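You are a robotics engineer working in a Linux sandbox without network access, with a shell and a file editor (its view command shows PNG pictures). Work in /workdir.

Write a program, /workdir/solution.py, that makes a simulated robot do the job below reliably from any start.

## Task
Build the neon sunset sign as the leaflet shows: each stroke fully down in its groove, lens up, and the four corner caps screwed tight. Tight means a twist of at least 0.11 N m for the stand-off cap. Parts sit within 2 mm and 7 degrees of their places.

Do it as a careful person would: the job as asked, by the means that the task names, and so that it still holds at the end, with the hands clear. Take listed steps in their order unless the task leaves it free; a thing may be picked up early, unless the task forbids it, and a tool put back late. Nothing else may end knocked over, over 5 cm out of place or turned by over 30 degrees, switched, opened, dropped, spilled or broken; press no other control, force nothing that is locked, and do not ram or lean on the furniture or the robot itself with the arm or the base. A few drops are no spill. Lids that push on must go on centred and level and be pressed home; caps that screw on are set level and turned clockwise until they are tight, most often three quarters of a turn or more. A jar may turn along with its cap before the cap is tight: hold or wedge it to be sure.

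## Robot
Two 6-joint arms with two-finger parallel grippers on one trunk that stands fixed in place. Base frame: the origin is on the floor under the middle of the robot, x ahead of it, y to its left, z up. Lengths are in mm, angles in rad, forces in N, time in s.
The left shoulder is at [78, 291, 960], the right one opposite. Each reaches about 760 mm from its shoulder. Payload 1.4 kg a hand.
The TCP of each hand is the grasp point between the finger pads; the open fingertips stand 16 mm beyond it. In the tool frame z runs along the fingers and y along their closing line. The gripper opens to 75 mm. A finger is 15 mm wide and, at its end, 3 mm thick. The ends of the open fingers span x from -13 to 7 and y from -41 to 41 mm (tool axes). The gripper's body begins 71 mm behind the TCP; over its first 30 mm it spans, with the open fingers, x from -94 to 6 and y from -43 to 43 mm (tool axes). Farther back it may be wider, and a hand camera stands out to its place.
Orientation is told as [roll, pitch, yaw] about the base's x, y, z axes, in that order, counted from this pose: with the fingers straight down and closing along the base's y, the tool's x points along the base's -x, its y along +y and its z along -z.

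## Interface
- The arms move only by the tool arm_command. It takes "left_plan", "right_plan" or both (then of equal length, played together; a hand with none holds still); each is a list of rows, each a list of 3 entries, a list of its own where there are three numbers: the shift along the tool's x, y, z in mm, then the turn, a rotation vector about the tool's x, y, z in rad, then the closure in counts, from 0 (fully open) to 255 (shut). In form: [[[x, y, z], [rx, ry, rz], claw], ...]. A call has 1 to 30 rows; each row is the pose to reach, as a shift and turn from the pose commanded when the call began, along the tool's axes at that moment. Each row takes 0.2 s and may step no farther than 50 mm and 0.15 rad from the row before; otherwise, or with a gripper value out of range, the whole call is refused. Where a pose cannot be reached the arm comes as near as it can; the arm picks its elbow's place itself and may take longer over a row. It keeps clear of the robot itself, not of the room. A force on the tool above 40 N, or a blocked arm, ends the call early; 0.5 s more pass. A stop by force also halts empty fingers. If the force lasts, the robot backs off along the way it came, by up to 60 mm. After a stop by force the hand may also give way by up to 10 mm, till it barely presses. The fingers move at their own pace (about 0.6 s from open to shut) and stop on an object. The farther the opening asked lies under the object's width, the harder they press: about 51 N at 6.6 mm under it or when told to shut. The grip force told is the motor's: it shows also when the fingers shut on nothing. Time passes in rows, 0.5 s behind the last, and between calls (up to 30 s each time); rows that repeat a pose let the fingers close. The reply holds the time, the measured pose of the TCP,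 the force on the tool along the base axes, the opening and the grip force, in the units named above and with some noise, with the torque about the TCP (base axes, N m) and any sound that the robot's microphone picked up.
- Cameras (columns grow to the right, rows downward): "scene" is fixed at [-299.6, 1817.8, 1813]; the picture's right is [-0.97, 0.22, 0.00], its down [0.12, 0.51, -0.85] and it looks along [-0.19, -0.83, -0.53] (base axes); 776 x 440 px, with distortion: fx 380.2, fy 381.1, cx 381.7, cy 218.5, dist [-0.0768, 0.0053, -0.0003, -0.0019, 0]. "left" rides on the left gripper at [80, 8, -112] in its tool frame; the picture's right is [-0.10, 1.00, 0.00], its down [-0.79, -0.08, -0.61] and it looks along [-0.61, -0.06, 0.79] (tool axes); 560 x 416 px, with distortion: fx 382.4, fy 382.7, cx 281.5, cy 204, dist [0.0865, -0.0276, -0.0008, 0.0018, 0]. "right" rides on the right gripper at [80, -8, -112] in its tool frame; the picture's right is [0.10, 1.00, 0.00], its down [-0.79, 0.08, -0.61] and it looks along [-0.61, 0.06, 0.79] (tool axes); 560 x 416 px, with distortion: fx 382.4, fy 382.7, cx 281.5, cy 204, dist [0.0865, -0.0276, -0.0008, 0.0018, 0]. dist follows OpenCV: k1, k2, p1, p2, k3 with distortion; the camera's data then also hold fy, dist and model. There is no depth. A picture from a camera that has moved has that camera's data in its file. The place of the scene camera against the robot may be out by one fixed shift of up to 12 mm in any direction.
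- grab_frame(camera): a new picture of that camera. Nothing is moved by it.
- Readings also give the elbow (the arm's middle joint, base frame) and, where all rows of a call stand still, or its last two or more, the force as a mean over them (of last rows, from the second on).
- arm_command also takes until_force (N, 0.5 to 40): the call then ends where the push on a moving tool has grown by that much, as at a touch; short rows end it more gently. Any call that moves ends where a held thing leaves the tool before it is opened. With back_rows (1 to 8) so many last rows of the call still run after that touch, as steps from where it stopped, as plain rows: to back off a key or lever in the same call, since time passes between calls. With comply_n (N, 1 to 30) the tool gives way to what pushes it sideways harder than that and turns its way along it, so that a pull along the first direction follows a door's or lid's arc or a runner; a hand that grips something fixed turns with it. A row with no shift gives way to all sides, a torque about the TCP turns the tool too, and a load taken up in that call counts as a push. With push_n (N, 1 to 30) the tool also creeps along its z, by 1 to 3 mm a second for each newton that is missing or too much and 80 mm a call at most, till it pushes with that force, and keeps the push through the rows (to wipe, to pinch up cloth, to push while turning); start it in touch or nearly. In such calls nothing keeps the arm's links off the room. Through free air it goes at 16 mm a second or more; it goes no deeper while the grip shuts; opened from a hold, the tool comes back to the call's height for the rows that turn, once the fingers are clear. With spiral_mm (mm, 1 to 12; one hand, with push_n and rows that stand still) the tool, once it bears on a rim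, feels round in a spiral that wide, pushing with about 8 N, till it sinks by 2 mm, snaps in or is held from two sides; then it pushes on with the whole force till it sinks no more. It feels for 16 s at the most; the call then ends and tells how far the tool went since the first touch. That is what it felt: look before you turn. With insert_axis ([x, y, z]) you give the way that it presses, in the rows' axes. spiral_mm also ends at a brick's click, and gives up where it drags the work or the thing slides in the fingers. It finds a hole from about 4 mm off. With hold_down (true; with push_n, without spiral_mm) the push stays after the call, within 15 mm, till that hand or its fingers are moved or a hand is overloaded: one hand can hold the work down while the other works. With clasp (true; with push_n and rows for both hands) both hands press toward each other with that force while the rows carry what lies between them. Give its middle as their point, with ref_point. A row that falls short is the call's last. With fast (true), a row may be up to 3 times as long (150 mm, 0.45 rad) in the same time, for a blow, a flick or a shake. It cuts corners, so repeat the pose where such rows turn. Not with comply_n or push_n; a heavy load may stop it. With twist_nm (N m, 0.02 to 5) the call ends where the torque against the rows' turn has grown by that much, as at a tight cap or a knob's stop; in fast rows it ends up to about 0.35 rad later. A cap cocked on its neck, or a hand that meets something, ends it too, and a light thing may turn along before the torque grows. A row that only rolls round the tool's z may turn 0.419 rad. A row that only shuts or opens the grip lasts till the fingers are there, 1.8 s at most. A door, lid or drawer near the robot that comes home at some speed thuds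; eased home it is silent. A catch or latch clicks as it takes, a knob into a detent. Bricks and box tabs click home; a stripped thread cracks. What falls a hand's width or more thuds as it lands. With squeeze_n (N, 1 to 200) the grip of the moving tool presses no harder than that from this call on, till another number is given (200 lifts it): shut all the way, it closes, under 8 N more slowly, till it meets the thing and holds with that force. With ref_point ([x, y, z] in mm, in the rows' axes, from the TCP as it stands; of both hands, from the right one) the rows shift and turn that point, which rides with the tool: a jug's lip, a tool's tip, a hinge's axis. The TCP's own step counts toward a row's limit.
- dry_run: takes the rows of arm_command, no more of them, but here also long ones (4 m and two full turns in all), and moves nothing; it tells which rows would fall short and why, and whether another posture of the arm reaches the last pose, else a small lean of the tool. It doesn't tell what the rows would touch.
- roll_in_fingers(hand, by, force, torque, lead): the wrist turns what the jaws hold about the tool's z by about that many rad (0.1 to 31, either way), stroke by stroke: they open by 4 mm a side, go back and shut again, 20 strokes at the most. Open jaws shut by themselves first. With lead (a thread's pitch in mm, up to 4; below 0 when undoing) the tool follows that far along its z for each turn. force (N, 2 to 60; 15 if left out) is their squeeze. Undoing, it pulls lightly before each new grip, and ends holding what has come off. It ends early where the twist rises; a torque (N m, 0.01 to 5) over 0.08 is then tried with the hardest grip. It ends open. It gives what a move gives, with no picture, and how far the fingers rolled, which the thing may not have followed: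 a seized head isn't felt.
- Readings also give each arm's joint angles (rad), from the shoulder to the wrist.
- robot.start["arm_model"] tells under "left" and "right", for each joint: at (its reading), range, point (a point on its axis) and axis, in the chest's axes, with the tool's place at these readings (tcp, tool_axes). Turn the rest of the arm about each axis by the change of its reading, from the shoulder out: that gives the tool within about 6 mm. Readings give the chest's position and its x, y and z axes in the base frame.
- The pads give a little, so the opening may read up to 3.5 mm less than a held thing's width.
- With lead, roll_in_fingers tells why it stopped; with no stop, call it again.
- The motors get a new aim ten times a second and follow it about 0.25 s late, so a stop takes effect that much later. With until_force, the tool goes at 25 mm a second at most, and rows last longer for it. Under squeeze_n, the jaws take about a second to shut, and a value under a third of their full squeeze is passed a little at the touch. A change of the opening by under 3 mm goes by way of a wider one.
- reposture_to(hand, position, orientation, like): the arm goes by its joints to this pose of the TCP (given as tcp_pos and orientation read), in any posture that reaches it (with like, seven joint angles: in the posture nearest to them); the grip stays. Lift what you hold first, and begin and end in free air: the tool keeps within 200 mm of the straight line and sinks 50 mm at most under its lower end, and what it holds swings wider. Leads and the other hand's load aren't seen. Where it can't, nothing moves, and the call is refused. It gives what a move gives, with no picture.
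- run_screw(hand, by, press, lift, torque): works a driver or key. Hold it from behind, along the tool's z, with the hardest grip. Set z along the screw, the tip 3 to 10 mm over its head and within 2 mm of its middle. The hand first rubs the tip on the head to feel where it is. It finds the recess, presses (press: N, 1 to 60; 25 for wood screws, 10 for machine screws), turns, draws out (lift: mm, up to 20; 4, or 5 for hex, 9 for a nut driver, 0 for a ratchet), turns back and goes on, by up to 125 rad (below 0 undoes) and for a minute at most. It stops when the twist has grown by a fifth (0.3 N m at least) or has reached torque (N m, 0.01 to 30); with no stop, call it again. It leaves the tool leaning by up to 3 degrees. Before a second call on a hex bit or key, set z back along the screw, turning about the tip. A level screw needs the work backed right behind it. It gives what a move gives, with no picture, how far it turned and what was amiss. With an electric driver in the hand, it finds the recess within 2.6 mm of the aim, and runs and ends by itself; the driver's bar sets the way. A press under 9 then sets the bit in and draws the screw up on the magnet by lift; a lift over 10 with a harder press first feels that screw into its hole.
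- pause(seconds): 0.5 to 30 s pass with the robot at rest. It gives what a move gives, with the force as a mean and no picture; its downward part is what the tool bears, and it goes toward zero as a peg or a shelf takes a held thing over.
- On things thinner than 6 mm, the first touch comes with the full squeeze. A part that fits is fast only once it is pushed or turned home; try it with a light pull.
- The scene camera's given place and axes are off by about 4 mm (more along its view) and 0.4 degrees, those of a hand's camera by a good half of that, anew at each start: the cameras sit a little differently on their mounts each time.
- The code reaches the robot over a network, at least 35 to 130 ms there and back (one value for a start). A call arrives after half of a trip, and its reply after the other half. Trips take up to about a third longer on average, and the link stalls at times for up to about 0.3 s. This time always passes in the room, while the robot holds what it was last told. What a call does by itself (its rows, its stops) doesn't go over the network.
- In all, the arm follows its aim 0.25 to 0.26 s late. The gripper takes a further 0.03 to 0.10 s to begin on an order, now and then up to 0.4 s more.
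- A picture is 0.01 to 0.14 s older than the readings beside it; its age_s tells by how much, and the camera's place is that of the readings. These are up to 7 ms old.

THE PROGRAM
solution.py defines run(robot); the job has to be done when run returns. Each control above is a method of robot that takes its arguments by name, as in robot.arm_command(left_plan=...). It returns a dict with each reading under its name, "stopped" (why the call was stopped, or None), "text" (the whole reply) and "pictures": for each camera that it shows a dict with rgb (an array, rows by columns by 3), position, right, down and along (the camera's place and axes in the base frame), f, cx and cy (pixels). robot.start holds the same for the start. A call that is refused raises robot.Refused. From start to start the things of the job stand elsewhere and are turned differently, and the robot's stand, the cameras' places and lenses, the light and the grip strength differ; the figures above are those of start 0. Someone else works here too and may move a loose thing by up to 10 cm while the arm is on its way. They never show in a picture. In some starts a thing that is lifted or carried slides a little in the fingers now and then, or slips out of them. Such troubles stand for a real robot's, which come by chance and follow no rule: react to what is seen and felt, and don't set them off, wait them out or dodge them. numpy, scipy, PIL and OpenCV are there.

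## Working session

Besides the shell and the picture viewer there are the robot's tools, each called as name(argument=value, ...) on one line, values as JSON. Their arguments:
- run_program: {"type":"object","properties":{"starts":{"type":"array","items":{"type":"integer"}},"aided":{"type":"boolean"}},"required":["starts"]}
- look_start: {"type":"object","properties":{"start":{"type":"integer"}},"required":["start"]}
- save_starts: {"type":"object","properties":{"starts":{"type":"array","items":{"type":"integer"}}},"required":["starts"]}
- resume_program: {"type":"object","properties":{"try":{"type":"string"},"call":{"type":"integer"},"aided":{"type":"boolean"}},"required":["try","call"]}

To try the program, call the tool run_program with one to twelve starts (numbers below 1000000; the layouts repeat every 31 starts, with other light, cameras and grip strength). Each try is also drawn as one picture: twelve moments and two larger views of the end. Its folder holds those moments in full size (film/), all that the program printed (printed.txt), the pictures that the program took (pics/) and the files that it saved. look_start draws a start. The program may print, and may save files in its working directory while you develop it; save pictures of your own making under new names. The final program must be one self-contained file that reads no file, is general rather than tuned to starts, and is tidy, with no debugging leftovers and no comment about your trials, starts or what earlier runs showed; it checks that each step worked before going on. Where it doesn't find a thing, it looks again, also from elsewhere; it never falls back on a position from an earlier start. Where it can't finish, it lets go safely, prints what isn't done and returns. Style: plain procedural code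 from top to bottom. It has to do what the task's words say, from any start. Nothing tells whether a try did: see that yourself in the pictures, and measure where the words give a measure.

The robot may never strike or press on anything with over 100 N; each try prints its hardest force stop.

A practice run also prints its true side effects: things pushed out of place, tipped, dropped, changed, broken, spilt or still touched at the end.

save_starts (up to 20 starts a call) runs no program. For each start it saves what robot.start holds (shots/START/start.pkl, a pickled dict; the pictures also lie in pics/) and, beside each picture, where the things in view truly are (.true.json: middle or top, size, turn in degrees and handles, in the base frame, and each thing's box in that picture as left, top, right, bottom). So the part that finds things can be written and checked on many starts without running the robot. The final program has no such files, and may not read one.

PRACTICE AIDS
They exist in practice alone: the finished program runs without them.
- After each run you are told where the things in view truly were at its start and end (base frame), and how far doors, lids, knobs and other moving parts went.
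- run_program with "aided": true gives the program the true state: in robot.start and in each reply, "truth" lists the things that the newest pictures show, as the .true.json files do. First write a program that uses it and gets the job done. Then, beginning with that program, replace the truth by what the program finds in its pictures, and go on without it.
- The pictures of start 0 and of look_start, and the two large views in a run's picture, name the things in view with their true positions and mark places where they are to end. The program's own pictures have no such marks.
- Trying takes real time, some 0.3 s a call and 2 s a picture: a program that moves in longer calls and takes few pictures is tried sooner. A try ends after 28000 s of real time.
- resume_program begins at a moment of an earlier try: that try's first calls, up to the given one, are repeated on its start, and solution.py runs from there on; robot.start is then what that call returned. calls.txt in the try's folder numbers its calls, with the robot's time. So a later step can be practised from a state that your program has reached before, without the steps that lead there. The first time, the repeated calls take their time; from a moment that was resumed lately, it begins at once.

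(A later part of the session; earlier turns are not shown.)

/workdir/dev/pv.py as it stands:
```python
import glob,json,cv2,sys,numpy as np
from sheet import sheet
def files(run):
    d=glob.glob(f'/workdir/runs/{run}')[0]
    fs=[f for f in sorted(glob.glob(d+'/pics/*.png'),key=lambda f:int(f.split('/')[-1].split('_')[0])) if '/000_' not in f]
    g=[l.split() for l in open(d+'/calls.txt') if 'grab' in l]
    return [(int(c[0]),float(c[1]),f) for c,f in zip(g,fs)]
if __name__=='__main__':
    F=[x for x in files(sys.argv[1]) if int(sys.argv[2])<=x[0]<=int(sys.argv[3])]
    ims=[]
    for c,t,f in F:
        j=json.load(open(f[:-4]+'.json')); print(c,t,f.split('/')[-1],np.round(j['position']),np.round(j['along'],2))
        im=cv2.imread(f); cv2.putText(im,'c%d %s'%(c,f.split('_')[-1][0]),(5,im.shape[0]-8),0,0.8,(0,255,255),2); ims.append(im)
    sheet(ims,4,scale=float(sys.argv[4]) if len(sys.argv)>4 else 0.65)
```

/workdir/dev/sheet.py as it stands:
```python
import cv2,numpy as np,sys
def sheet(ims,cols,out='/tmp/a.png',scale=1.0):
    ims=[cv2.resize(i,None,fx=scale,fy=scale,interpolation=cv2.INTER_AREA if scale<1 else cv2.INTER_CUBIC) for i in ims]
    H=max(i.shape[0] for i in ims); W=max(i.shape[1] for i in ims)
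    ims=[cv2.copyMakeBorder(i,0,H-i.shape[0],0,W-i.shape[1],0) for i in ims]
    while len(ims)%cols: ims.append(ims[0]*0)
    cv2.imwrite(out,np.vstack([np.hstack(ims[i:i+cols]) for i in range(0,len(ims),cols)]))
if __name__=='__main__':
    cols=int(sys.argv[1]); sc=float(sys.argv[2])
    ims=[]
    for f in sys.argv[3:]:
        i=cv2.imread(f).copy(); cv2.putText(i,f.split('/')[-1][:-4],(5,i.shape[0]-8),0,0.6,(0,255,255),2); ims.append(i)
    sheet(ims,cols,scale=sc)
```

run_program(starts=[136,137,138,139,140,141,142,143,144,145,146,147])

```text
start 136: the program ran to its end; ended at 3062 s after 1771 calls; force stops 0; side effects: none; picture: runs/044_start136/film.png
truly, at the start (base frame, mm): grooved backboard middle [590.0, -66.0, 760.0], turned -92.0 degrees; neon sun middle [471.0, 408.0, 748.0], turned -9.0 degrees; neon ray middle [395.0, 261.0, 748.0], turned 15.0 degrees; neon ray middle [485.0, -440.0, 748.0], turned 142.0 degrees; neon ray middle [616.0, -278.0, 748.0], turned -83.0 degrees; neon ray middle [758.0, -145.0, 748.0], turned -156.0 degrees; neon hull middle [545.0, -308.0, 748.0], turned 126.0 degrees; neon mainsail middle [773.0, 195.0, 748.0], turned 35.0 degrees; neon jib middle [419.0, -289.0, 748.0], turned 81.0 degrees; long neon wave middle [392.0, 130.0, 748.0], turned 111.0 degrees; long neon wave middle [514.0, -396.0, 748.0], turned 0.0 degrees; long neon wave middle [486.0, 271.0, 748.0], turned -6.0 degrees; short neon wave middle [416.0, -473.0, 748.0], turned -177.0 degrees; short neon wave middle [661.0, 337.0, 748.0], turned 144.0 degrees; neon gull middle [443.0, -377.0, 748.0], turned -100.0 degrees; neon gull middle [486.0, 196.0, 748.0], turned 41.0 degrees
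truly, at the end (base frame, mm): grooved backboard middle [473.0, 36.0, 760.0], turned -92.0 degrees; neon ray middle [528.0, 100.0, 774.0], turned 178.0 degrees; neon ray middle [513.0, 59.0, 774.0], turned -38.0 degrees; neon hull middle [445.0, -55.0, 774.0], turned -92.0 degrees; neon mainsail middle [512.0, -86.0, 774.0], turned -92.0 degrees; neon jib middle [508.0, -24.0, 774.0], turned -92.0 degrees; neon gull middle [559.0, 25.0, 774.0], turned -103.0 degrees; neon gull middle [566.0, 145.0, 774.0], turned -85.0 degrees; stand-off cap middle [570.0, -121.0, 778.0], turned -37.0 degrees; stand-off cap middle [364.0, -112.0, 778.0], turned 163.0 degrees; folded teal t-shirt middle [572.0, 597.0, 771.0], turned -89.0 degrees; folded teal t-shirt middle [564.0, 589.0, 750.0], turned -91.0 degrees
The cap is not seen where it was.
Stroke 1, the sun, is in.
Stroke 2, the ray, is in.
Stroke 3, the ray, is in.
Stroke 4, the ray, is in.
Stroke 5, the ray, is in.
The ray is out of reach; raking it in.
The ray is out of reach; raking it in.
Stroke 6, the ray, is in.
Stroke 7, the hull, is in.
The mainsail is out of reach; raking it in.
The mainsail is out of reach; raking it in.
The mainsail is out of reach; raking it in.
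Stroke 8, the mainsail, is in.
The jib would not go in; taking it afresh.
Stroke 9, the jib, is in.
Stroke 10, the long wave, is in.
Stroke 11, the long wave, is in.
Stroke 12, the long wave, is in.
Stroke 13, the short wave, is in.
Stroke 14, the short wave, is in.
Stroke 15, the gull, is in.
Stroke 16, the gull, is in.
Cap 3 is tight after 4.0 turns.
Cap 4 is tight after 4.0 turns.
Cap 1 is tight after 4.0 turns.
Cap 2 is tight after 4.1 turns.
The sign is built.

start 137: the program ran to its end; ended at 2185 s after 1188 calls; force stops 0; side effects: none; picture: runs/044_start137/film.png
truly, at the start (base frame, mm): grooved backboard middle [404.0, -128.0, 760.0], turned -86.0 degrees; neon sun middle [489.0, 142.0, 748.0], turned -172.0 degrees; neon ray middle [275.0, 204.0, 748.0], turned 14.0 degrees; neon ray middle [607.0, 79.0, 748.0], turned -125.0 degrees; neon ray middle [235.0, -431.0, 748.0], turned 46.0 degrees; neon ray middle [398.0, -427.0, 748.0], turned 47.0 degrees; neon ray middle [599.0, -259.0, 748.0], turned -73.0 degrees; neon hull middle [723.0, -414.0, 748.0], turned -160.0 degrees; neon mainsail middle [582.0, 229.0, 748.0], turned -95.0 degrees; neon jib middle [353.0, -357.0, 748.0], turned -3.0 degrees; long neon wave middle [297.0, 335.0, 748.0], turned 109.0 degrees; long neon wave middle [297.0, -485.0, 748.0], turned -69.0 degrees; long neon wave middle [476.0, 255.0, 748.0], turned -75.0 degrees; short neon wave middle [592.0, -484.0, 748.0], turned -26.0 degrees; short neon wave middle [290.0, 99.0, 748.0], turned -89.0 degrees; neon gull middle [613.0, -363.0, 748.0], turned 69.0 degrees
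truly, at the end (base frame, mm): grooved backboard middle [406.0, -120.0, 760.0], turned -89.0 degrees; neon ray middle [443.0, -96.0, 774.0], turned -35.0 degrees; neon ray middle [442.0, -11.0, 774.0], turned 37.0 degrees; neon ray middle [456.0, -53.0, 774.0], turned 1.0 degrees; neon hull middle [382.0, -214.0, 774.0], turned -89.0 degrees; neon mainsail middle [450.0, -240.0, 774.0], turned -89.0 degrees; neon jib middle [444.0, -178.0, 774.0], turned -89.0 degrees; long neon wave middle [343.0, -221.0, 774.0], turned -89.0 degrees; short neon wave middle [307.0, -72.0, 774.0], turned -89.0 degrees; neon gull middle [491.0, -7.0, 774.0], turned -80.0 degrees; neon gull middle [491.0, -126.0, 774.0], turned -99.0 degrees; stand-off cap middle [506.0, 35.0, 778.0], turned 78.0 degrees; stand-off cap middle [511.0, -271.0, 778.0], turned -51.0 degrees; stand-off cap middle [305.0, -275.0, 778.0], turned 119.0 degrees; folded teal t-shirt middle [422.0, 547.0, 771.0], turned -89.0 degrees; folded teal t-shirt middle [414.0, 539.0, 750.0], turned -91.0 degrees
Stroke 1, the sun, is in.
Stroke 2, the ray, is in.
Stroke 3, the ray, is in.
Stroke 4, the ray, is in.
Stroke 5, the ray, is in.
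Stroke 6, the ray, is in.
Stroke 7, the hull, is in.
Stroke 8, the mainsail, is in.
Stroke 9, the jib, is in.
Stroke 10, the long wave, is in.
Stroke 11, the long wave, is in.
Stroke 12, the long wave, is in.
Stroke 13, the short wave, is in.
Stroke 14, the short wave, is in.
Stroke 15, the gull, is in.
Stroke 16, the gull, is in.
Cap 4 is tight after 4.1 turns.
Cap 3 is tight after 4.0 turns.
Cap 2 is tight after 4.0 turns.
Cap 1 is tight after 4.1 turns.
The sign is built.

start 138: the program ran to its end; ended at 675 s after 432 calls; force stops 0; side effects: none; picture: runs/044_start138/film.png
truly, at the start (base frame, mm): grooved backboard middle [369.0, 93.0, 760.0], turned -90.0 degrees; neon sun middle [404.0, 554.0, 748.0], turned -11.0 degrees; neon ray middle [372.0, 381.0, 748.0], turned -117.0 degrees; neon ray middle [421.0, -155.0, 748.0], turned 146.0 degrees; neon ray middle [311.0, -131.0, 748.0], turned 29.0 degrees; neon hull middle [471.0, -296.0, 748.0], turned -82.0 degrees; neon mainsail middle [671.0, 378.0, 748.0], turned -118.0 degrees; long neon wave middle [242.0, 408.0, 748.0], turned -12.0 degrees; long neon wave middle [538.0, 138.0, 748.0], turned -71.0 degrees; short neon wave middle [430.0, 375.0, 748.0], turned -172.0 degrees; neon gull middle [299.0, 349.0, 748.0], turned 4.0 degrees; stand-off cap middle [380.0, -197.0, 747.0], turned 172.0 degrees; stand-off cap middle [248.0, 305.0, 747.0], turned -102.0 degrees; leaflet middle [697.0, 22.0, 873.0], turned -92.0 degrees
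truly, at the end (base frame, mm): grooved backboard middle [371.0, 91.0, 760.0], turned -90.0 degrees; neon sun middle [371.0, 157.0, 774.0], turned -90.0 degrees; neon ray middle [374.0, 225.0, 774.0], turned -108.0 degrees; neon ray middle [192.0, 281.0, 748.0], turned -10.0 degrees; neon ray middle [410.0, 198.0, 774.0], turned -144.0 degrees; neon hull middle [471.0, -296.0, 748.0], turned -82.0 degrees; neon mainsail middle [671.0, 378.0, 748.0], turned -118.0 degrees; long neon wave middle [242.0, 408.0, 748.0], turned -12.0 degrees; long neon wave middle [285.0, -279.0, 748.0], turned -49.0 degrees; long neon wave middle [538.0, 138.0, 748.0], turned -71.0 degrees; short neon wave middle [430.0, 375.0, 748.0], turned -172.0 degrees; neon gull middle [507.0, -151.0, 748.0], turned -121.0 degrees; neon gull middle [299.0, 349.0, 748.0], turned 4.0 degrees; stand-off cap middle [380.0, -197.0, 747.0], turned 172.0 degrees; stand-off cap middle [248.0, 305.0, 747.0], turned -102.0 degrees; folded teal t-shirt middle [372.0, 747.0, 771.0], turned -89.0 degrees
Stroke 1, the sun, is in.
Stroke 2, the ray, is in.
Stroke 3, the ray, is in.
Stroke 4, the ray, is in.
Stroke 5, the ray, is in.
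The ray is not seen where it was.
The ray is not seen where it was.
The ray is not seen where it was.
The ray is not seen where it was.
The ray is not seen where it was.
The ray is not seen where it was.
The ray is not seen where it was.
The ray is not seen where it was.
Not done: stroke 6 (ray), stroke 7 (hull), stroke 8 (mainsail), stroke 9 (jib), stroke 10 (long wave), stroke 11 (long wave), stroke 12 (long wave), stroke 13 (short wave), stroke 14 (short wave), stroke 15 (gull), stroke 16 (gull), cap 1, cap 2, cap 3, cap 4

start 139: the program ran to its end; ended at 2360 s after 1269 calls; force stops 0; side effects: none; picture: runs/044_start139/film.png
truly, at the start (base frame, mm): grooved backboard middle [530.0, -10.0, 760.0], turned -90.0 degrees; neon sun middle [399.0, 459.0, 748.0], turned -171.0 degrees; neon ray middle [612.0, 343.0, 748.0], turned -134.0 degrees; neon ray middle [566.0, 255.0, 748.0], turned -35.0 degrees; neon ray middle [435.0, -238.0, 748.0], turned 45.0 degrees; neon ray middle [718.0, -193.0, 748.0], turned 95.0 degrees; neon hull middle [528.0, -326.0, 748.0], turned 25.0 degrees; neon mainsail middle [709.0, 259.0, 748.0], turned -2.0 degrees; neon jib middle [609.0, -242.0, 748.0], turned -59.0 degrees; long neon wave middle [399.0, 298.0, 748.0], turned 136.0 degrees; long neon wave middle [437.0, -336.0, 748.0], turned -72.0 degrees; long neon wave middle [491.0, 285.0, 748.0], turned -141.0 degrees; short neon wave middle [604.0, -424.0, 748.0], turned 8.0 degrees; short neon wave middle [478.0, 204.0, 748.0], turned -31.0 degrees; neon gull middle [454.0, 382.0, 748.0], turned -101.0 degrees; stand-off cap middle [375.0, -69.0, 747.0], turned -12.0 degrees
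truly, at the end (base frame, mm): grooved backboard middle [436.0, 21.0, 760.0], turned -93.0 degrees; neon sun middle [440.0, 87.0, 774.0], turned -93.0 degrees; neon ray middle [493.0, 84.0, 774.0], turned -3.0 degrees; neon ray middle [476.0, 43.0, 774.0], turned -38.0 degrees; neon ray middle [438.0, 19.0, 774.0], turned -75.0 degrees; neon hull middle [406.0, -69.0, 774.0], turned -94.0 degrees; neon mainsail middle [472.0, -101.0, 774.0], turned -93.0 degrees; neon jib middle [470.0, -39.0, 774.0], turned -93.0 degrees; long neon wave middle [366.0, -75.0, 774.0], turned 86.0 degrees; neon gull middle [521.0, 8.0, 774.0], turned -103.0 degrees; neon gull middle [531.0, 128.0, 774.0], turned -85.0 degrees; stand-off cap middle [530.0, -138.0, 778.0], turned -46.0 degrees; folded teal t-shirt middle [522.0, 647.0, 771.0], turned -89.0 degrees; folded teal t-shirt middle [514.0, 639.0, 750.0], turned -91.0 degrees
Stroke 1, the sun, is in.
Stroke 2, the ray, is in.
Stroke 3, the ray, is in.
The ray would not go in; taking it afresh.
Stroke 4, the ray, is in.
The ray would not go in; taking it afresh.
Stroke 5, the ray, is in.
Stroke 6, the ray, is in.
Stroke 7, the hull, is in.
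Stroke 8, the mainsail, is in.
Stroke 9, the jib, is in.
Stroke 10, the long wave, is in.
Stroke 11, the long wave, is in.
Stroke 12, the long wave, is in.
Stroke 13, the short wave, is in.
Stroke 14, the short wave, is in.
Stroke 15, the gull, is in.
Stroke 16, the gull, is in.
Cap 3 is tight after 4.0 turns.
Cap 4 is tight after 4.1 turns.
Cap 1 is tight after 4.1 turns.
Cap 2 is tight after 4.0 turns.
The sign is built.

start 140: the program ran to its end; ended at 2414 s after 1274 calls; force stops 0; side effects: none; picture: runs/044_start140/film.png
truly, at the start (base frame, mm): grooved backboard middle [530.0, -110.0, 760.0], turned -90.0 degrees; neon sun middle [607.0, 281.0, 748.0], turned 120.0 degrees; neon ray middle [348.0, 157.0, 748.0], turned 149.0 degrees; neon ray middle [696.0, -75.0, 748.0], turned 136.0 degrees; neon ray middle [384.0, -342.0, 748.0], turned 100.0 degrees; neon ray middle [674.0, -477.0, 748.0], turned 104.0 degrees; neon ray middle [699.0, -189.0, 748.0], turned -18.0 degrees; neon hull middle [681.0, -353.0, 748.0], turned 76.0 degrees; neon mainsail middle [698.0, 189.0, 748.0], turned 175.0 degrees; neon jib middle [593.0, -348.0, 748.0], turned 82.0 degrees; long neon wave middle [331.0, 273.0, 748.0], turned 97.0 degrees; long neon wave middle [515.0, -446.0, 748.0], turned 144.0 degrees; long neon wave middle [476.0, 226.0, 748.0], turned 109.0 degrees; short neon wave middle [334.0, -511.0, 748.0], turned 45.0 degrees; short neon wave middle [353.0, 12.0, 748.0], turned 92.0 degrees; neon gull middle [360.0, -115.0, 748.0], turned -4.0 degrees
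truly, at the end (base frame, mm): grooved backboard middle [430.0, -7.0, 760.0], turned -96.0 degrees; neon sun middle [437.0, 59.0, 774.0], turned -96.0 degrees; neon ray middle [446.0, 127.0, 774.0], turned 66.0 degrees; neon ray middle [479.0, 98.0, 774.0], turned -150.0 degrees; neon ray middle [488.0, 54.0, 774.0], turned -6.0 degrees; neon hull middle [396.0, -97.0, 774.0], turned -96.0 degrees; neon mainsail middle [461.0, -131.0, 774.0], turned -96.0 degrees; neon jib middle [461.0, -68.0, 774.0], turned -95.0 degrees; long neon wave middle [357.0, -100.0, 774.0], turned 84.0 degrees; long neon wave middle [366.0, -1.0, 774.0], turned -96.0 degrees; long neon wave middle [376.0, 99.0, 774.0], turned 84.0 degrees; short neon wave middle [328.0, -47.0, 774.0], turned -96.0 degrees; short neon wave middle [338.0, 52.0, 774.0], turned 84.0 degrees; neon gull middle [528.0, 96.0, 774.0], turned -87.0 degrees; stand-off cap middle [313.0, -149.0, 778.0], turned -32.0 degrees; stand-off cap middle [548.0, 135.0, 778.0], turned -177.0 degrees
Stroke 1, the sun, is in.
Stroke 2, the ray, is in.
Stroke 3, the ray, is in.
Stroke 4, the ray, is in.
Stroke 5, the ray, is in.
Stroke 6, the ray, is in.
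Stroke 7, the hull, is in.
Stroke 8, the mainsail, is in.
Stroke 9, the jib, is in.
Stroke 10, the long wave, is in.
Stroke 11, the long wave, is in.
Stroke 12, the long wave, is in.
Stroke 13, the short wave, is in.
Stroke 14, the short wave, is in.
Stroke 15, the gull, is in.
Stroke 16, the gull, is in.
Cap 3 is tight after 4.0 turns.
Cap 4 is tight after 4.0 turns.
Cap 1 is tight after 4.0 turns.
Cap 2 is tight after 4.1 turns.
The sign is built.

start 141: the program ran to its end; ended at 2261 s after 1228 calls; force stops 0; side effects: none; picture: runs/044_start141/film.png
truly, at the start (base frame, mm): grooved backboard middle [524.0, -52.0, 760.0], turned 94.0 degrees; neon sun middle [755.0, 267.0, 748.0], turned 8.0 degrees; neon ray middle [401.0, 346.0, 748.0], turned -23.0 degrees; neon ray middle [302.0, 166.0, 748.0], turned 0.0 degrees; neon ray middle [427.0, -449.0, 748.0], turned -32.0 degrees; neon ray middle [767.0, -402.0, 748.0], turned 107.0 degrees; neon hull middle [691.0, -410.0, 748.0], turned -148.0 degrees; neon mainsail middle [511.0, 214.0, 748.0], turned 100.0 degrees; neon jib middle [540.0, -333.0, 748.0], turned -161.0 degrees; long neon wave middle [303.0, 296.0, 748.0], turned 100.0 degrees; long neon wave middle [393.0, -314.0, 748.0], turned 46.0 degrees; long neon wave middle [483.0, 345.0, 748.0], turned 178.0 degrees; short neon wave middle [339.0, -232.0, 748.0], turned -60.0 degrees; short neon wave middle [752.0, 180.0, 748.0], turned -146.0 degrees; neon gull middle [317.0, -423.0, 748.0], turned 31.0 degrees; neon gull middle [398.0, 222.0, 748.0], turned -163.0 degrees
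truly, at the end (base frame, mm): grooved backboard middle [397.0, -25.0, 760.0], turned 90.0 degrees; neon sun middle [398.0, -92.0, 774.0], turned 91.0 degrees; neon hull middle [422.0, 68.0, 774.0], turned 91.0 degrees; long neon wave middle [461.0, 75.0, 774.0], turned 90.0 degrees; long neon wave middle [462.0, -125.0, 774.0], turned 91.0 degrees; long neon wave middle [461.0, -25.0, 774.0], turned 91.0 degrees; short neon wave middle [496.0, -75.0, 774.0], turned -90.0 degrees; short neon wave middle [495.0, 25.0, 774.0], turned 90.0 degrees; stand-off cap middle [501.0, -178.0, 778.0], turned -58.0 degrees; stand-off cap middle [500.0, 128.0, 778.0], turned 83.0 degrees; folded teal t-shirt middle [472.0, 597.0, 771.0], turned -89.0 degrees; folded teal t-shirt middle [464.0, 589.0, 750.0], turned -91.0 degrees
Stroke 1, the sun, is in.
Stroke 2, the ray, is in.
Stroke 3, the ray, is in.
Stroke 4, the ray, is in.
Stroke 5, the ray, is in.
The hull has slipped out of the right hand.
The ray is out of reach; raking it in.
Stroke 6, the ray, is in.
Stroke 7, the hull, is in.
Stroke 8, the mainsail, is in.
The short wave is out of reach; raking it in.
Stroke 9, the jib, is in.
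Stroke 10, the long wave, is in.
Stroke 11, the long wave, is in.
Stroke 12, the long wave, is in.
Stroke 13, the short wave, is in.
Stroke 14, the short wave, is in.
Stroke 15, the gull, is in.
Stroke 16, the gull, is in.
Cap 1 is tight after 4.1 turns.
Cap 2 is tight after 4.1 turns.
Cap 3 is tight after 4.1 turns.
Cap 4 is tight after 4.0 turns.
The sign is built.

start 142: the program ran to its end; ended at 1825 s after 1041 calls; force stops 0; side effects: none; picture: runs/044_start142/film.png
truly, at the start (base frame, mm): grooved backboard middle [424.0, -62.0, 760.0], turned -89.0 degrees; neon sun middle [411.0, 398.0, 748.0], turned -128.0 degrees; neon ray middle [323.0, 303.0, 748.0], turned -6.0 degrees; neon ray middle [315.0, 256.0, 748.0], turned 69.0 degrees; neon ray middle [423.0, -315.0, 748.0], turned -40.0 degrees; neon ray middle [267.0, -464.0, 748.0], turned -61.0 degrees; neon ray middle [427.0, -267.0, 748.0], turned 71.0 degrees; neon hull middle [498.0, -446.0, 748.0], turned -10.0 degrees; neon mainsail middle [555.0, 200.0, 748.0], turned -157.0 degrees; neon jib middle [351.0, -312.0, 748.0], turned 90.0 degrees; long neon wave middle [507.0, 312.0, 748.0], turned -130.0 degrees; long neon wave middle [273.0, -354.0, 748.0], turned 106.0 degrees; long neon wave middle [437.0, 170.0, 748.0], turned -28.0 degrees; short neon wave middle [364.0, -448.0, 748.0], turned -67.0 degrees; short neon wave middle [246.0, 292.0, 748.0], turned 131.0 degrees; neon gull middle [599.0, -274.0, 748.0], turned 36.0 degrees
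truly, at the end (base frame, mm): grooved backboard middle [425.0, -58.0, 760.0], turned -91.0 degrees; neon sun middle [426.0, 8.0, 774.0], turned -91.0 degrees; neon ray middle [429.0, 77.0, 774.0], turned -108.0 degrees; neon ray middle [478.0, 8.0, 774.0], turned -1.0 degrees; neon ray middle [464.0, -35.0, 774.0], turned -37.0 degrees; neon ray middle [465.0, 50.0, 774.0], turned 36.0 degrees; neon hull middle [400.0, -151.0, 774.0], turned -91.0 degrees; neon mainsail middle [467.0, -179.0, 774.0], turned -91.0 degrees; neon jib middle [462.0, -116.0, 774.0], turned -90.0 degrees; long neon wave middle [361.0, -57.0, 774.0], turned 89.0 degrees; long neon wave middle [361.0, -157.0, 774.0], turned -90.0 degrees; long neon wave middle [362.0, 43.0, 774.0], turned -91.0 degrees; short neon wave middle [328.0, -7.0, 774.0], turned 89.0 degrees; short neon wave middle [327.0, -107.0, 774.0], turned 90.0 degrees; neon gull middle [511.0, -67.0, 774.0], turned -100.0 degrees; neon gull middle [514.0, 54.0, 774.0], turned -82.0 degrees
Stroke 1, the sun, is in.
Stroke 2, the ray, is in.
Stroke 3, the ray, is in.
Stroke 4, the ray, is in.
Stroke 5, the ray, is in.
Stroke 6, the ray, is in.
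Stroke 7, the hull, is in.
Stroke 8, the mainsail, is in.
Stroke 9, the jib, is in.
Stroke 10, the long wave, is in.
Stroke 11, the long wave, is in.
Stroke 12, the long wave, is in.
Stroke 13, the short wave, is in.
Stroke 14, the short wave, is in.
Stroke 15, the gull, is in.
Stroke 16, the gull, is in.
Cap 4 is tight after 4.0 turns.
Cap 3 is tight after 4.0 turns.
Cap 2 is tight after 4.1 turns.
Cap 1 is tight after 4.0 turns.
The sign is built.

start 143: the program ran to its end; ended at 2886 s after 1568 calls; force stops 0; side effects: none; picture: runs/044_start143/film.png
truly, at the start (base frame, mm): grooved backboard middle [535.0, -59.0, 760.0], turned -179.0 degrees; neon sun middle [610.0, 417.0, 748.0], turned -34.0 degrees; neon ray middle [432.0, 369.0, 748.0], turned -3.0 degrees; neon ray middle [328.0, -416.0, 748.0], turned -131.0 degrees; neon ray middle [414.0, -415.0, 748.0], turned -1.0 degrees; neon hull middle [670.0, -385.0, 748.0], turned -98.0 degrees; neon mainsail middle [632.0, 125.0, 748.0], turned 8.0 degrees; neon jib middle [567.0, -355.0, 748.0], turned 115.0 degrees; long neon wave middle [520.0, 176.0, 748.0], turned -119.0 degrees; long neon wave middle [479.0, -375.0, 748.0], turned 90.0 degrees; long neon wave middle [399.0, 280.0, 748.0], turned 18.0 degrees; short neon wave middle [422.0, -245.0, 748.0], turned 75.0 degrees; short neon wave middle [568.0, 299.0, 748.0], turned -85.0 degrees; neon gull middle [363.0, -280.0, 748.0], turned 22.0 degrees; neon gull middle [378.0, 204.0, 748.0], turned -159.0 degrees; stand-off cap middle [441.0, 107.0, 747.0], turned -91.0 degrees
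truly, at the end (base frame, mm): grooved backboard middle [438.0, -267.0, 760.0], turned 95.0 degrees; neon sun middle [444.0, -332.0, 774.0], turned 95.0 degrees; neon ray middle [392.0, -337.0, 774.0], turned -175.0 degrees; neon ray middle [402.0, -294.0, 774.0], turned -31.0 degrees; neon ray middle [448.0, -401.0, 774.0], turned -103.0 degrees; neon ray middle [436.0, -265.0, 774.0], turned 113.0 degrees; neon ray middle [409.0, -378.0, 774.0], turned 41.0 degrees; neon hull middle [455.0, -173.0, 774.0], turned 95.0 degrees; neon mainsail middle [385.0, -151.0, 774.0], turned 95.0 degrees; neon jib middle [396.0, -212.0, 774.0], turned 96.0 degrees; long neon wave middle [493.0, -162.0, 774.0], turned -85.0 degrees; long neon wave middle [511.0, -361.0, 774.0], turned -85.0 degrees; long neon wave middle [502.0, -262.0, 774.0], turned 95.0 degrees; short neon wave middle [540.0, -308.0, 774.0], turned -85.0 degrees; short neon wave middle [531.0, -209.0, 774.0], turned -85.0 degrees; neon gull middle [361.0, -386.0, 774.0], turned 102.0 degrees
Stroke 1, the sun, is in.
Stroke 2, the ray, is in.
Stroke 3, the ray, is in.
Stroke 4, the ray, is in.
The ray is not seen where it was.
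The ray lies under the edge of the board; sliding it out.
Stroke 5, the ray, is in.
The ray is out of reach; raking it in.
Stroke 6, the ray, is in.
Stroke 7, the hull, is in.
Stroke 8, the mainsail, is in.
Stroke 9, the jib, is in.
Stroke 10, the long wave, is in.
Stroke 11, the long wave, is in.
Stroke 12, the long wave, is in.
Stroke 13, the short wave, is in.
Stroke 14, the short wave, is in.
Stroke 15, the gull, is in.
Stroke 16, the gull, is in.
Cap 1 is tight after 4.0 turns.
Cap 2 is tight after 4.0 turns.
Cap 3 is tight after 4.0 turns.
Cap 4 is tight after 4.0 turns.
The sign is built.

start 144: the program ran to its end; ended at 2312 s after 1279 calls; force stops 0; side effects: none; picture: runs/044_start144/film.png
truly, at the start (base frame, mm): grooved backboard middle [530.0, -60.0, 760.0], turned -90.0 degrees; neon sun middle [487.0, 177.0, 748.0], turned -161.0 degrees; neon ray middle [431.0, 255.0, 748.0], turned 47.0 degrees; neon ray middle [715.0, 266.0, 748.0], turned -39.0 degrees; neon ray middle [573.0, -377.0, 748.0], turned -7.0 degrees; neon ray middle [357.0, -184.0, 748.0], turned 145.0 degrees; neon ray middle [366.0, -380.0, 748.0], turned 104.0 degrees; neon hull middle [505.0, -274.0, 748.0], turned -170.0 degrees; neon mainsail middle [724.0, 188.0, 748.0], turned -78.0 degrees; neon jib middle [644.0, -461.0, 748.0], turned 53.0 degrees; long neon wave middle [346.0, 316.0, 748.0], turned 103.0 degrees; long neon wave middle [710.0, -72.0, 748.0], turned 75.0 degrees; long neon wave middle [527.0, 306.0, 748.0], turned 131.0 degrees; short neon wave middle [432.0, -366.0, 748.0], turned 135.0 degrees; short neon wave middle [394.0, 178.0, 748.0], turned 131.0 degrees; neon gull middle [363.0, -43.0, 748.0], turned 92.0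 degrees
truly, at the end (base frame, mm): grooved backboard middle [427.0, 9.0, 760.0], turned -92.0 degrees; neon sun middle [429.0, 75.0, 774.0], turned -92.0 degrees; neon ray middle [429.0, 7.0, 774.0], turned -74.0 degrees; neon ray middle [481.0, 73.0, 774.0], turned -2.0 degrees; neon ray middle [466.0, 32.0, 774.0], turned -38.0 degrees; neon hull middle [398.0, -82.0, 774.0], turned -92.0 degrees; neon mainsail middle [465.0, -112.0, 774.0], turned -92.0 degrees; neon jib middle [461.0, -50.0, 774.0], turned -92.0 degrees; long neon wave middle [363.0, 12.0, 774.0], turned 88.0 degrees; long neon wave middle [359.0, -88.0, 774.0], turned 88.0 degrees; neon gull middle [519.0, 117.0, 774.0], turned -84.0 degrees; neon gull middle [512.0, -2.0, 774.0], turned -102.0 degrees; stand-off cap middle [524.0, -148.0, 778.0], turned -132.0 degrees; folded teal t-shirt middle [522.0, 597.0, 771.0], turned -89.0 degrees; folded teal t-shirt middle [514.0, 589.0, 750.0], turned -91.0 degrees
The cap is not seen where it was.
Stroke 1, the sun, is in.
Stroke 2, the ray, is in.
Stroke 3, the ray, is in.
The ray would not go in; taking it afresh.
Stroke 4, the ray, is in.
Stroke 5, the ray, is in.
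Stroke 6, the ray, is in.
Stroke 7, the hull, is in.
Stroke 8, the mainsail, is in.
The long wave is out of reach; raking it in.
Stroke 9, the jib, is in.
Stroke 10, the long wave, is in.
Stroke 11, the long wave, is in.
Stroke 12, the long wave, is in.
Stroke 13, the short wave, is in.
Stroke 14, the short wave, is in.
Stroke 15, the gull, is in.
Stroke 16, the gull, is in.
Cap 3 is tight after 4.1 turns.
Cap 4 is tight after 4.1 turns.
Cap 1 is tight after 4.0 turns.
Cap 2 is tight after 4.0 turns.
The sign is built.

start 145: the program ran to its end; ended at 2222 s after 1178 calls; force stops 0; side effects: none; picture: runs/044_start145/film.png
truly, at the start (base frame, mm): grooved backboard middle [498.0, 59.0, 760.0], turned -91.0 degrees; neon sun middle [315.0, 413.0, 748.0], turned 61.0 degrees; neon ray middle [302.0, 82.0, 748.0], turned 47.0 degrees; neon ray middle [322.0, 144.0, 748.0], turned 0.0 degrees; neon ray middle [304.0, -360.0, 748.0], turned -137.0 degrees; neon ray middle [421.0, -164.0, 748.0], turned 171.0 degrees; neon hull middle [650.0, -340.0, 748.0], turned 79.0 degrees; neon mainsail middle [562.0, 320.0, 748.0], turned 6.0 degrees; neon jib middle [709.0, -249.0, 748.0], turned -90.0 degrees; long neon wave middle [378.0, 311.0, 748.0], turned -64.0 degrees; long neon wave middle [737.0, 413.0, 748.0], turned -3.0 degrees; short neon wave middle [557.0, -320.0, 748.0], turned 72.0 degrees; short neon wave middle [575.0, 430.0, 748.0], turned -170.0 degrees; neon gull middle [652.0, 7.0, 748.0], turned 93.0 degrees; neon gull middle [325.0, 510.0, 748.0], turned -48.0 degrees; stand-off cap middle [448.0, 375.0, 747.0], turned -126.0 degrees
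truly, at the end (base frame, mm): grooved backboard middle [410.0, 92.0, 760.0], turned -98.0 degrees; neon sun middle [419.0, 157.0, 774.0], turned -99.0 degrees; neon ray middle [471.0, 150.0, 774.0], turned -8.0 degrees; neon ray middle [451.0, 110.0, 774.0], turned -45.0 degrees; neon mainsail middle [435.0, -34.0, 774.0], turned -98.0 degrees; neon jib middle [438.0, 29.0, 774.0], turned -98.0 degrees; long neon wave middle [361.0, 200.0, 774.0], turned -99.0 degrees; neon gull middle [493.0, 72.0, 774.0], turned -108.0 degrees; neon gull middle [513.0, 189.0, 774.0], turned -90.0 degrees; stand-off cap middle [489.0, -75.0, 778.0], turned 49.0 degrees; folded teal t-shirt middle [472.0, 697.0, 771.0], turned -89.0 degrees; folded teal t-shirt middle [464.0, 689.0, 750.0], turned -91.0 degrees
The ray is not seen where it was.
Stroke 1, the sun, is in.
Stroke 2, the ray, is in.
Stroke 3, the ray, is in.
Stroke 4, the ray, is in.
Stroke 5, the ray, is in.
Stroke 6, the ray, is in.
Stroke 7, the hull, is in.
Stroke 8, the mainsail, is in.
Stroke 9, the jib, is in.
Stroke 10, the long wave, is in.
Stroke 11, the long wave, is in.
The long wave is not seen where it was.
Stroke 12, the long wave, is in.
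Stroke 13, the short wave, is in.
Stroke 14, the short wave, is in.
Stroke 15, the gull, is in.
Stroke 16, the gull, is in.
Cap 3 is tight after 4.0 turns.
Cap 4 is tight after 4.1 turns.
Cap 1 is tight after 4.1 turns.
Cap 2 is tight after 4.0 turns.
The sign is built.

start 146: the program ran to its end; ended at 1940 s after 1087 calls; force stops 0; side effects: none; picture: runs/044_start146/film.png
truly, at the start (base frame, mm): grooved backboard middle [464.0, 0.0, 760.0], turned -84.0 degrees; neon sun middle [517.0, 374.0, 748.0], turned -97.0 degrees; neon ray middle [342.0, 220.0, 748.0], turned -178.0 degrees; neon ray middle [641.0, 232.0, 748.0], turned 0.0 degrees; neon ray middle [299.0, -228.0, 748.0], turned 46.0 degrees; neon ray middle [281.0, -309.0, 748.0], turned -96.0 degrees; neon hull middle [687.0, -366.0, 748.0], turned -28.0 degrees; neon mainsail middle [488.0, 266.0, 748.0], turned 14.0 degrees; neon jib middle [267.0, -386.0, 748.0], turned -111.0 degrees; long neon wave middle [354.0, 302.0, 748.0], turned -6.0 degrees; long neon wave middle [575.0, -309.0, 748.0], turned 49.0 degrees; long neon wave middle [602.0, 429.0, 748.0], turned 35.0 degrees; short neon wave middle [377.0, -322.0, 748.0], turned -12.0 degrees; short neon wave middle [233.0, 386.0, 748.0], turned 136.0 degrees; neon gull middle [481.0, -343.0, 748.0], turned 58.0 degrees; neon gull middle [436.0, 407.0, 748.0], turned -36.0 degrees
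truly, at the end (base frame, mm): grooved backboard middle [416.0, 2.0, 760.0], turned -96.0 degrees; neon sun middle [423.0, 67.0, 774.0], turned -96.0 degrees; neon ray middle [432.0, 135.0, 774.0], turned 67.0 degrees; neon ray middle [465.0, 106.0, 774.0], turned 31.0 degrees; neon ray middle [475.0, 62.0, 774.0], turned 175.0 degrees; neon hull middle [383.0, -89.0, 774.0], turned -95.0 degrees; neon mainsail middle [447.0, -123.0, 774.0], turned -95.0 degrees; long neon wave middle [362.0, 107.0, 774.0], turned -96.0 degrees; long neon wave middle [353.0, 8.0, 774.0], turned 84.0 degrees; long neon wave middle [343.0, -92.0, 774.0], turned -96.0 degrees; short neon wave middle [324.0, 61.0, 774.0], turned 84.0 degrees; short neon wave middle [314.0, -39.0, 774.0], turned -96.0 degrees; neon gull middle [514.0, 105.0, 774.0], turned -88.0 degrees; stand-off cap middle [534.0, 144.0, 778.0], turned -30.0 degrees; stand-off cap middle [299.0, -141.0, 778.0], turned -160.0 degrees; folded teal t-shirt middle [422.0, 647.0, 771.0], turned -89.0 degrees
Stroke 1, the sun, is in.
Stroke 2, the ray, is in.
Stroke 3, the ray, is in.
Stroke 4, the ray, is in.
The ray would not go in; taking it afresh.
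Stroke 5, the ray, is in.
Stroke 6, the ray, is in.
Stroke 7, the hull, is in.
Stroke 8, the mainsail, is in.
Stroke 9, the jib, is in.
Stroke 10, the long wave, is in.
Stroke 11, the long wave, is in.
Stroke 12, the long wave, is in.
Stroke 13, the short wave, is in.
Stroke 14, the short wave, is in.
Stroke 15, the gull, is in.
The gull is not seen where it was.
Stroke 16, the gull, is in.
Cap 3 is tight after 4.1 turns.
Cap 4 is tight after 4.1 turns.
Cap 1 is tight after 4.0 turns.
Cap 2 is tight after 4.0 turns.
The sign is built.

start 147: the program ran to its end; ended at 2120 s after 1203 calls; force stops 0; side effects: none; picture: runs/044_start147/film.png
truly, at the start (base frame, mm): grooved backboard middle [428.0, -93.0, 760.0], turned -94.0 degrees; neon sun middle [345.0, 173.0, 748.0], turned 2.0 degrees; neon ray middle [263.0, 61.0, 748.0], turned -7.0 degrees; neon ray middle [246.0, 102.0, 748.0], turned 53.0 degrees; neon ray middle [312.0, -493.0, 748.0], turned 91.0 degrees; neon ray middle [637.0, -410.0, 748.0], turned -97.0 degrees; neon ray middle [473.0, -403.0, 748.0], turned -66.0 degrees; neon hull middle [389.0, -370.0, 748.0], turned 107.0 degrees; neon mainsail middle [546.0, 158.0, 748.0], turned -134.0 degrees; neon jib middle [527.0, -367.0, 748.0], turned 11.0 degrees; long neon wave middle [426.0, 152.0, 748.0], turned 86.0 degrees; long neon wave middle [729.0, -457.0, 748.0], turned -107.0 degrees; long neon wave middle [650.0, 311.0, 748.0], turned -49.0 degrees; short neon wave middle [273.0, -418.0, 748.0], turned 156.0 degrees; short neon wave middle [439.0, 339.0, 748.0], turned 117.0 degrees; neon gull middle [505.0, -467.0, 748.0], turned -51.0 degrees
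truly, at the end (base frame, mm): grooved backboard middle [433.0, -54.0, 760.0], turned -86.0 degrees; neon sun middle [428.0, 12.0, 774.0], turned -87.0 degrees; neon ray middle [479.0, 16.0, 774.0], turned 4.0 degrees; neon ray middle [469.0, -28.0, 774.0], turned 148.0 degrees; neon ray middle [463.0, 57.0, 774.0], turned -139.0 degrees; neon ray middle [425.0, 81.0, 774.0], turned 77.0 degrees; neon hull middle [415.0, -148.0, 774.0], turned -86.0 degrees; neon mainsail middle [484.0, -171.0, 774.0], turned -85.0 degrees; neon jib middle [474.0, -110.0, 774.0], turned -86.0 degrees; long neon wave middle [361.0, 41.0, 774.0], turned 94.0 degrees; long neon wave middle [376.0, -158.0, 774.0], turned 94.0 degrees; long neon wave middle [369.0, -59.0, 774.0], turned -85.0 degrees; short neon wave middle [338.0, -110.0, 774.0], turned -86.0 degrees; short neon wave middle [331.0, -11.0, 774.0], turned 94.0 degrees; neon gull middle [518.0, -56.0, 774.0], turned -95.0 degrees; neon gull middle [511.0, 64.0, 774.0], turned -78.0 degrees
Stroke 1, the sun, is in.
Stroke 2, the ray, is in.
Stroke 3, the ray, is in.
Stroke 4, the ray, is in.
Stroke 5, the ray, is in.
Stroke 6, the ray, is in.
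Stroke 7, the hull, is in.
Stroke 8, the mainsail, is in.
The long wave is out of reach; raking it in.
Stroke 9, the jib, is in.
Stroke 10, the long wave, is in.
Stroke 11, the long wave, is in.
Stroke 12, the long wave, is in.
Stroke 13, the short wave, is in.
Stroke 14, the short wave, is in.
Stroke 15, the gull, is in.
Stroke 16, the gull, is in.
Cap 4 is tight after 4.1 turns.
Cap 3 is tight after 4.3 turns.
Cap 2 is tight after 4.0 turns.
Cap 1 is tight after 4.0 turns.
The sign is built.
```

```bash
cd /workdir/dev; cmp ../solution.py final_v14.py && cmp ../solution.py ../runs/044_start147/solution.py && echo same; cat endv.py; ls ../runs | grep 044
```

```text
same
# for each run: the last overview pictures, rectified onto the board's plane side by side
import sys,glob,json,cv2,numpy as np
from pv import files
from sheet import sheet
ims=[]
for d in sorted(x for p in sys.argv[1].split() for x in glob.glob('/workdir/runs/'+p)):
    if 'The sign is built' not in open(d+'/printed.txt').read(): continue
    F=files(d.split('/')[-1])[-int(sys.argv[2]):]
    def score(f):
        im=cv2.imread(f).astype(int); hsv=cv2.cvtColor(im.astype(np.uint8),cv2.COLOR_BGR2HSV)
        m=((hsv[...,1]>140)&(hsv[...,2]>90)&((hsv[...,0]<14)|(hsv[...,0]>21))).astype(np.uint8)
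        m=cv2.morphologyEx(m,cv2.MORPH_OPEN,np.ones((3,3),np.uint8)); return cv2.connectedComponents(m)[0]
    for c,t,f in [F[i] for i in map(int,sys.argv[3].split(','))]:
        im=cv2.imread(f)[:300]; cv2.putText(im,d.split('start')[-1]+' c%d'%c,(5,22),0,0.7,(0,255,255),2); ims.append(im)
sheet(ims,int(sys.argv[4]),scale=float(sys.argv[5]))
044_start136
044_start137
044_start138
044_start139
044_start140
044_start141
044_start142
044_start143
044_start144
044_start145
044_start146
044_start147
```

```bash
cd /workdir/dev; python - <<'E'
from pv import files
F=files('044_start138')
print(len(F), [(c,int(t),f.split('/')[-1]) for c,t,f in F[-40:]])
E
```

```text
114 [(256, 433, '294_left.png'), (258, 435, '296_left.png'), (268, 450, '307_left.png'), (270, 452, '309_left.png'), (272, 455, '311_left.png'), (274, 457, '313_left.png'), (284, 472, '324_left.png'), (286, 474, '326_left.png'), (288, 476, '328_left.png'), (290, 478, '330_left.png'), (292, 481, '332_left.png'), (294, 483, '334_left.png'), (303, 497, '344_left.png'), (305, 499, '346_left.png'), (315, 514, '356_left.png'), (317, 516, '358_left.png'), (327, 531, '369_left.png'), (329, 533, '371_left.png'), (339, 547, '381_left.png'), (341, 550, '384_left.png'), (351, 564, '394_left.png'), (353, 566, '396_left.png'), (362, 580, '406_left.png'), (364, 582, '408_left.png'), (374, 597, '418_left.png'), (376, 599, '420_left.png'), (385, 613, '430_left.png'), (387, 615, '432_left.png'), (396, 629, '441_left.png'), (398, 631, '443_left.png'), (407, 644, '452_left.png'), (409, 646, '455_left.png'), (411, 649, '457_left.png'), (413, 651, '459_left.png'), (416, 654, '462_left.png'), (420, 659, '466_left.png'), (422, 663, '468_left.png'), (424, 665, '470_left.png'), (427, 668, '473_left.png'), (431, 673, '477_left.png')]
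```

```bash
cd /workdir; cmp solution.py dev/final_v14.py && echo same; cd dev; cat endv.py; cat pv.py; python endv.py '044_start13*' 5 0,1,2,3,4 5 0.5; cp /tmp/a.png /tmp/end13.png; python endv.py '044_start14*' 5 0,1,2,3,4 5 0.5; cp /tmp/a.png /tmp/end14.png; ls -d /workdir/*/044_* | head -20
```

```text
same
# for each run: the last overview pictures, rectified onto the board's plane side by side
import sys,glob,json,cv2,numpy as np
from pv import files
from sheet import sheet
ims=[]
for d in sorted(x for p in sys.argv[1].split() for x in glob.glob('/workdir/runs/'+p)):
    if 'The sign is built' not in open(d+'/printed.txt').read(): continue
    F=files(d.split('/')[-1])[-int(sys.argv[2]):]
    def score(f):
        im=cv2.imread(f).astype(int); hsv=cv2.cvtColor(im.astype(np.uint8),cv2.COLOR_BGR2HSV)
        m=((hsv[...,1]>140)&(hsv[...,2]>90)&((hsv[...,0]<14)|(hsv[...,0]>21))).astype(np.uint8)
        m=cv2.morphologyEx(m,cv2.MORPH_OPEN,np.ones((3,3),np.uint8)); return cv2.connectedComponents(m)[0]
    for c,t,f in [F[i] for i in map(int,sys.argv[3].split(','))]:
        im=cv2.imread(f)[:300]; cv2.putText(im,d.split('start')[-1]+' c%d'%c,(5,22),0,0.7,(0,255,255),2); ims.append(im)
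sheet(ims,int(sys.argv[4]),scale=float(sys.argv[5]))
import glob,json,cv2,sys,numpy as np
from sheet import sheet
def files(run):
    d=glob.glob(f'/workdir/runs/{run}')[0]
    fs=[f for f in sorted(glob.glob(d+'/pics/*.png'),key=lambda f:int(f.split('/')[-1].split('_')[0])) if '/000_' not in f]
    g=[l.split() for l in open(d+'/calls.txt') if 'grab' in l]
    return [(int(c[0]),float(c[1]),f) for c,f in zip(g,fs)]
if __name__=='__main__':
    F=[x for x in files(sys.argv[1]) if int(sys.argv[2])<=x[0]<=int(sys.argv[3])]
    ims=[]
    for c,t,f in F:
        j=json.load(open(f[:-4]+'.json')); print(c,t,f.split('/')[-1],np.round(j['position']),np.round(j['along'],2))
        im=cv2.imread(f); cv2.putText(im,'c%d %s'%(c,f.split('_')[-1][0]),(5,im.shape[0]-8),0,0.8,(0,255,255),2); ims.append(im)
    sheet(ims,4,scale=float(sys.argv[4]) if len(sys.argv)>4 else 0.65)
/workdir/runs/044_start136
/workdir/runs/044_start137
/workdir/runs/044_start138
/workdir/runs/044_start139
/workdir/runs/044_start140
/workdir/runs/044_start141
/workdir/runs/044_start142
/workdir/runs/044_start143
/workdir/runs/044_start144
/workdir/runs/044_start145
/workdir/runs/044_start146
/workdir/runs/044_start147
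```

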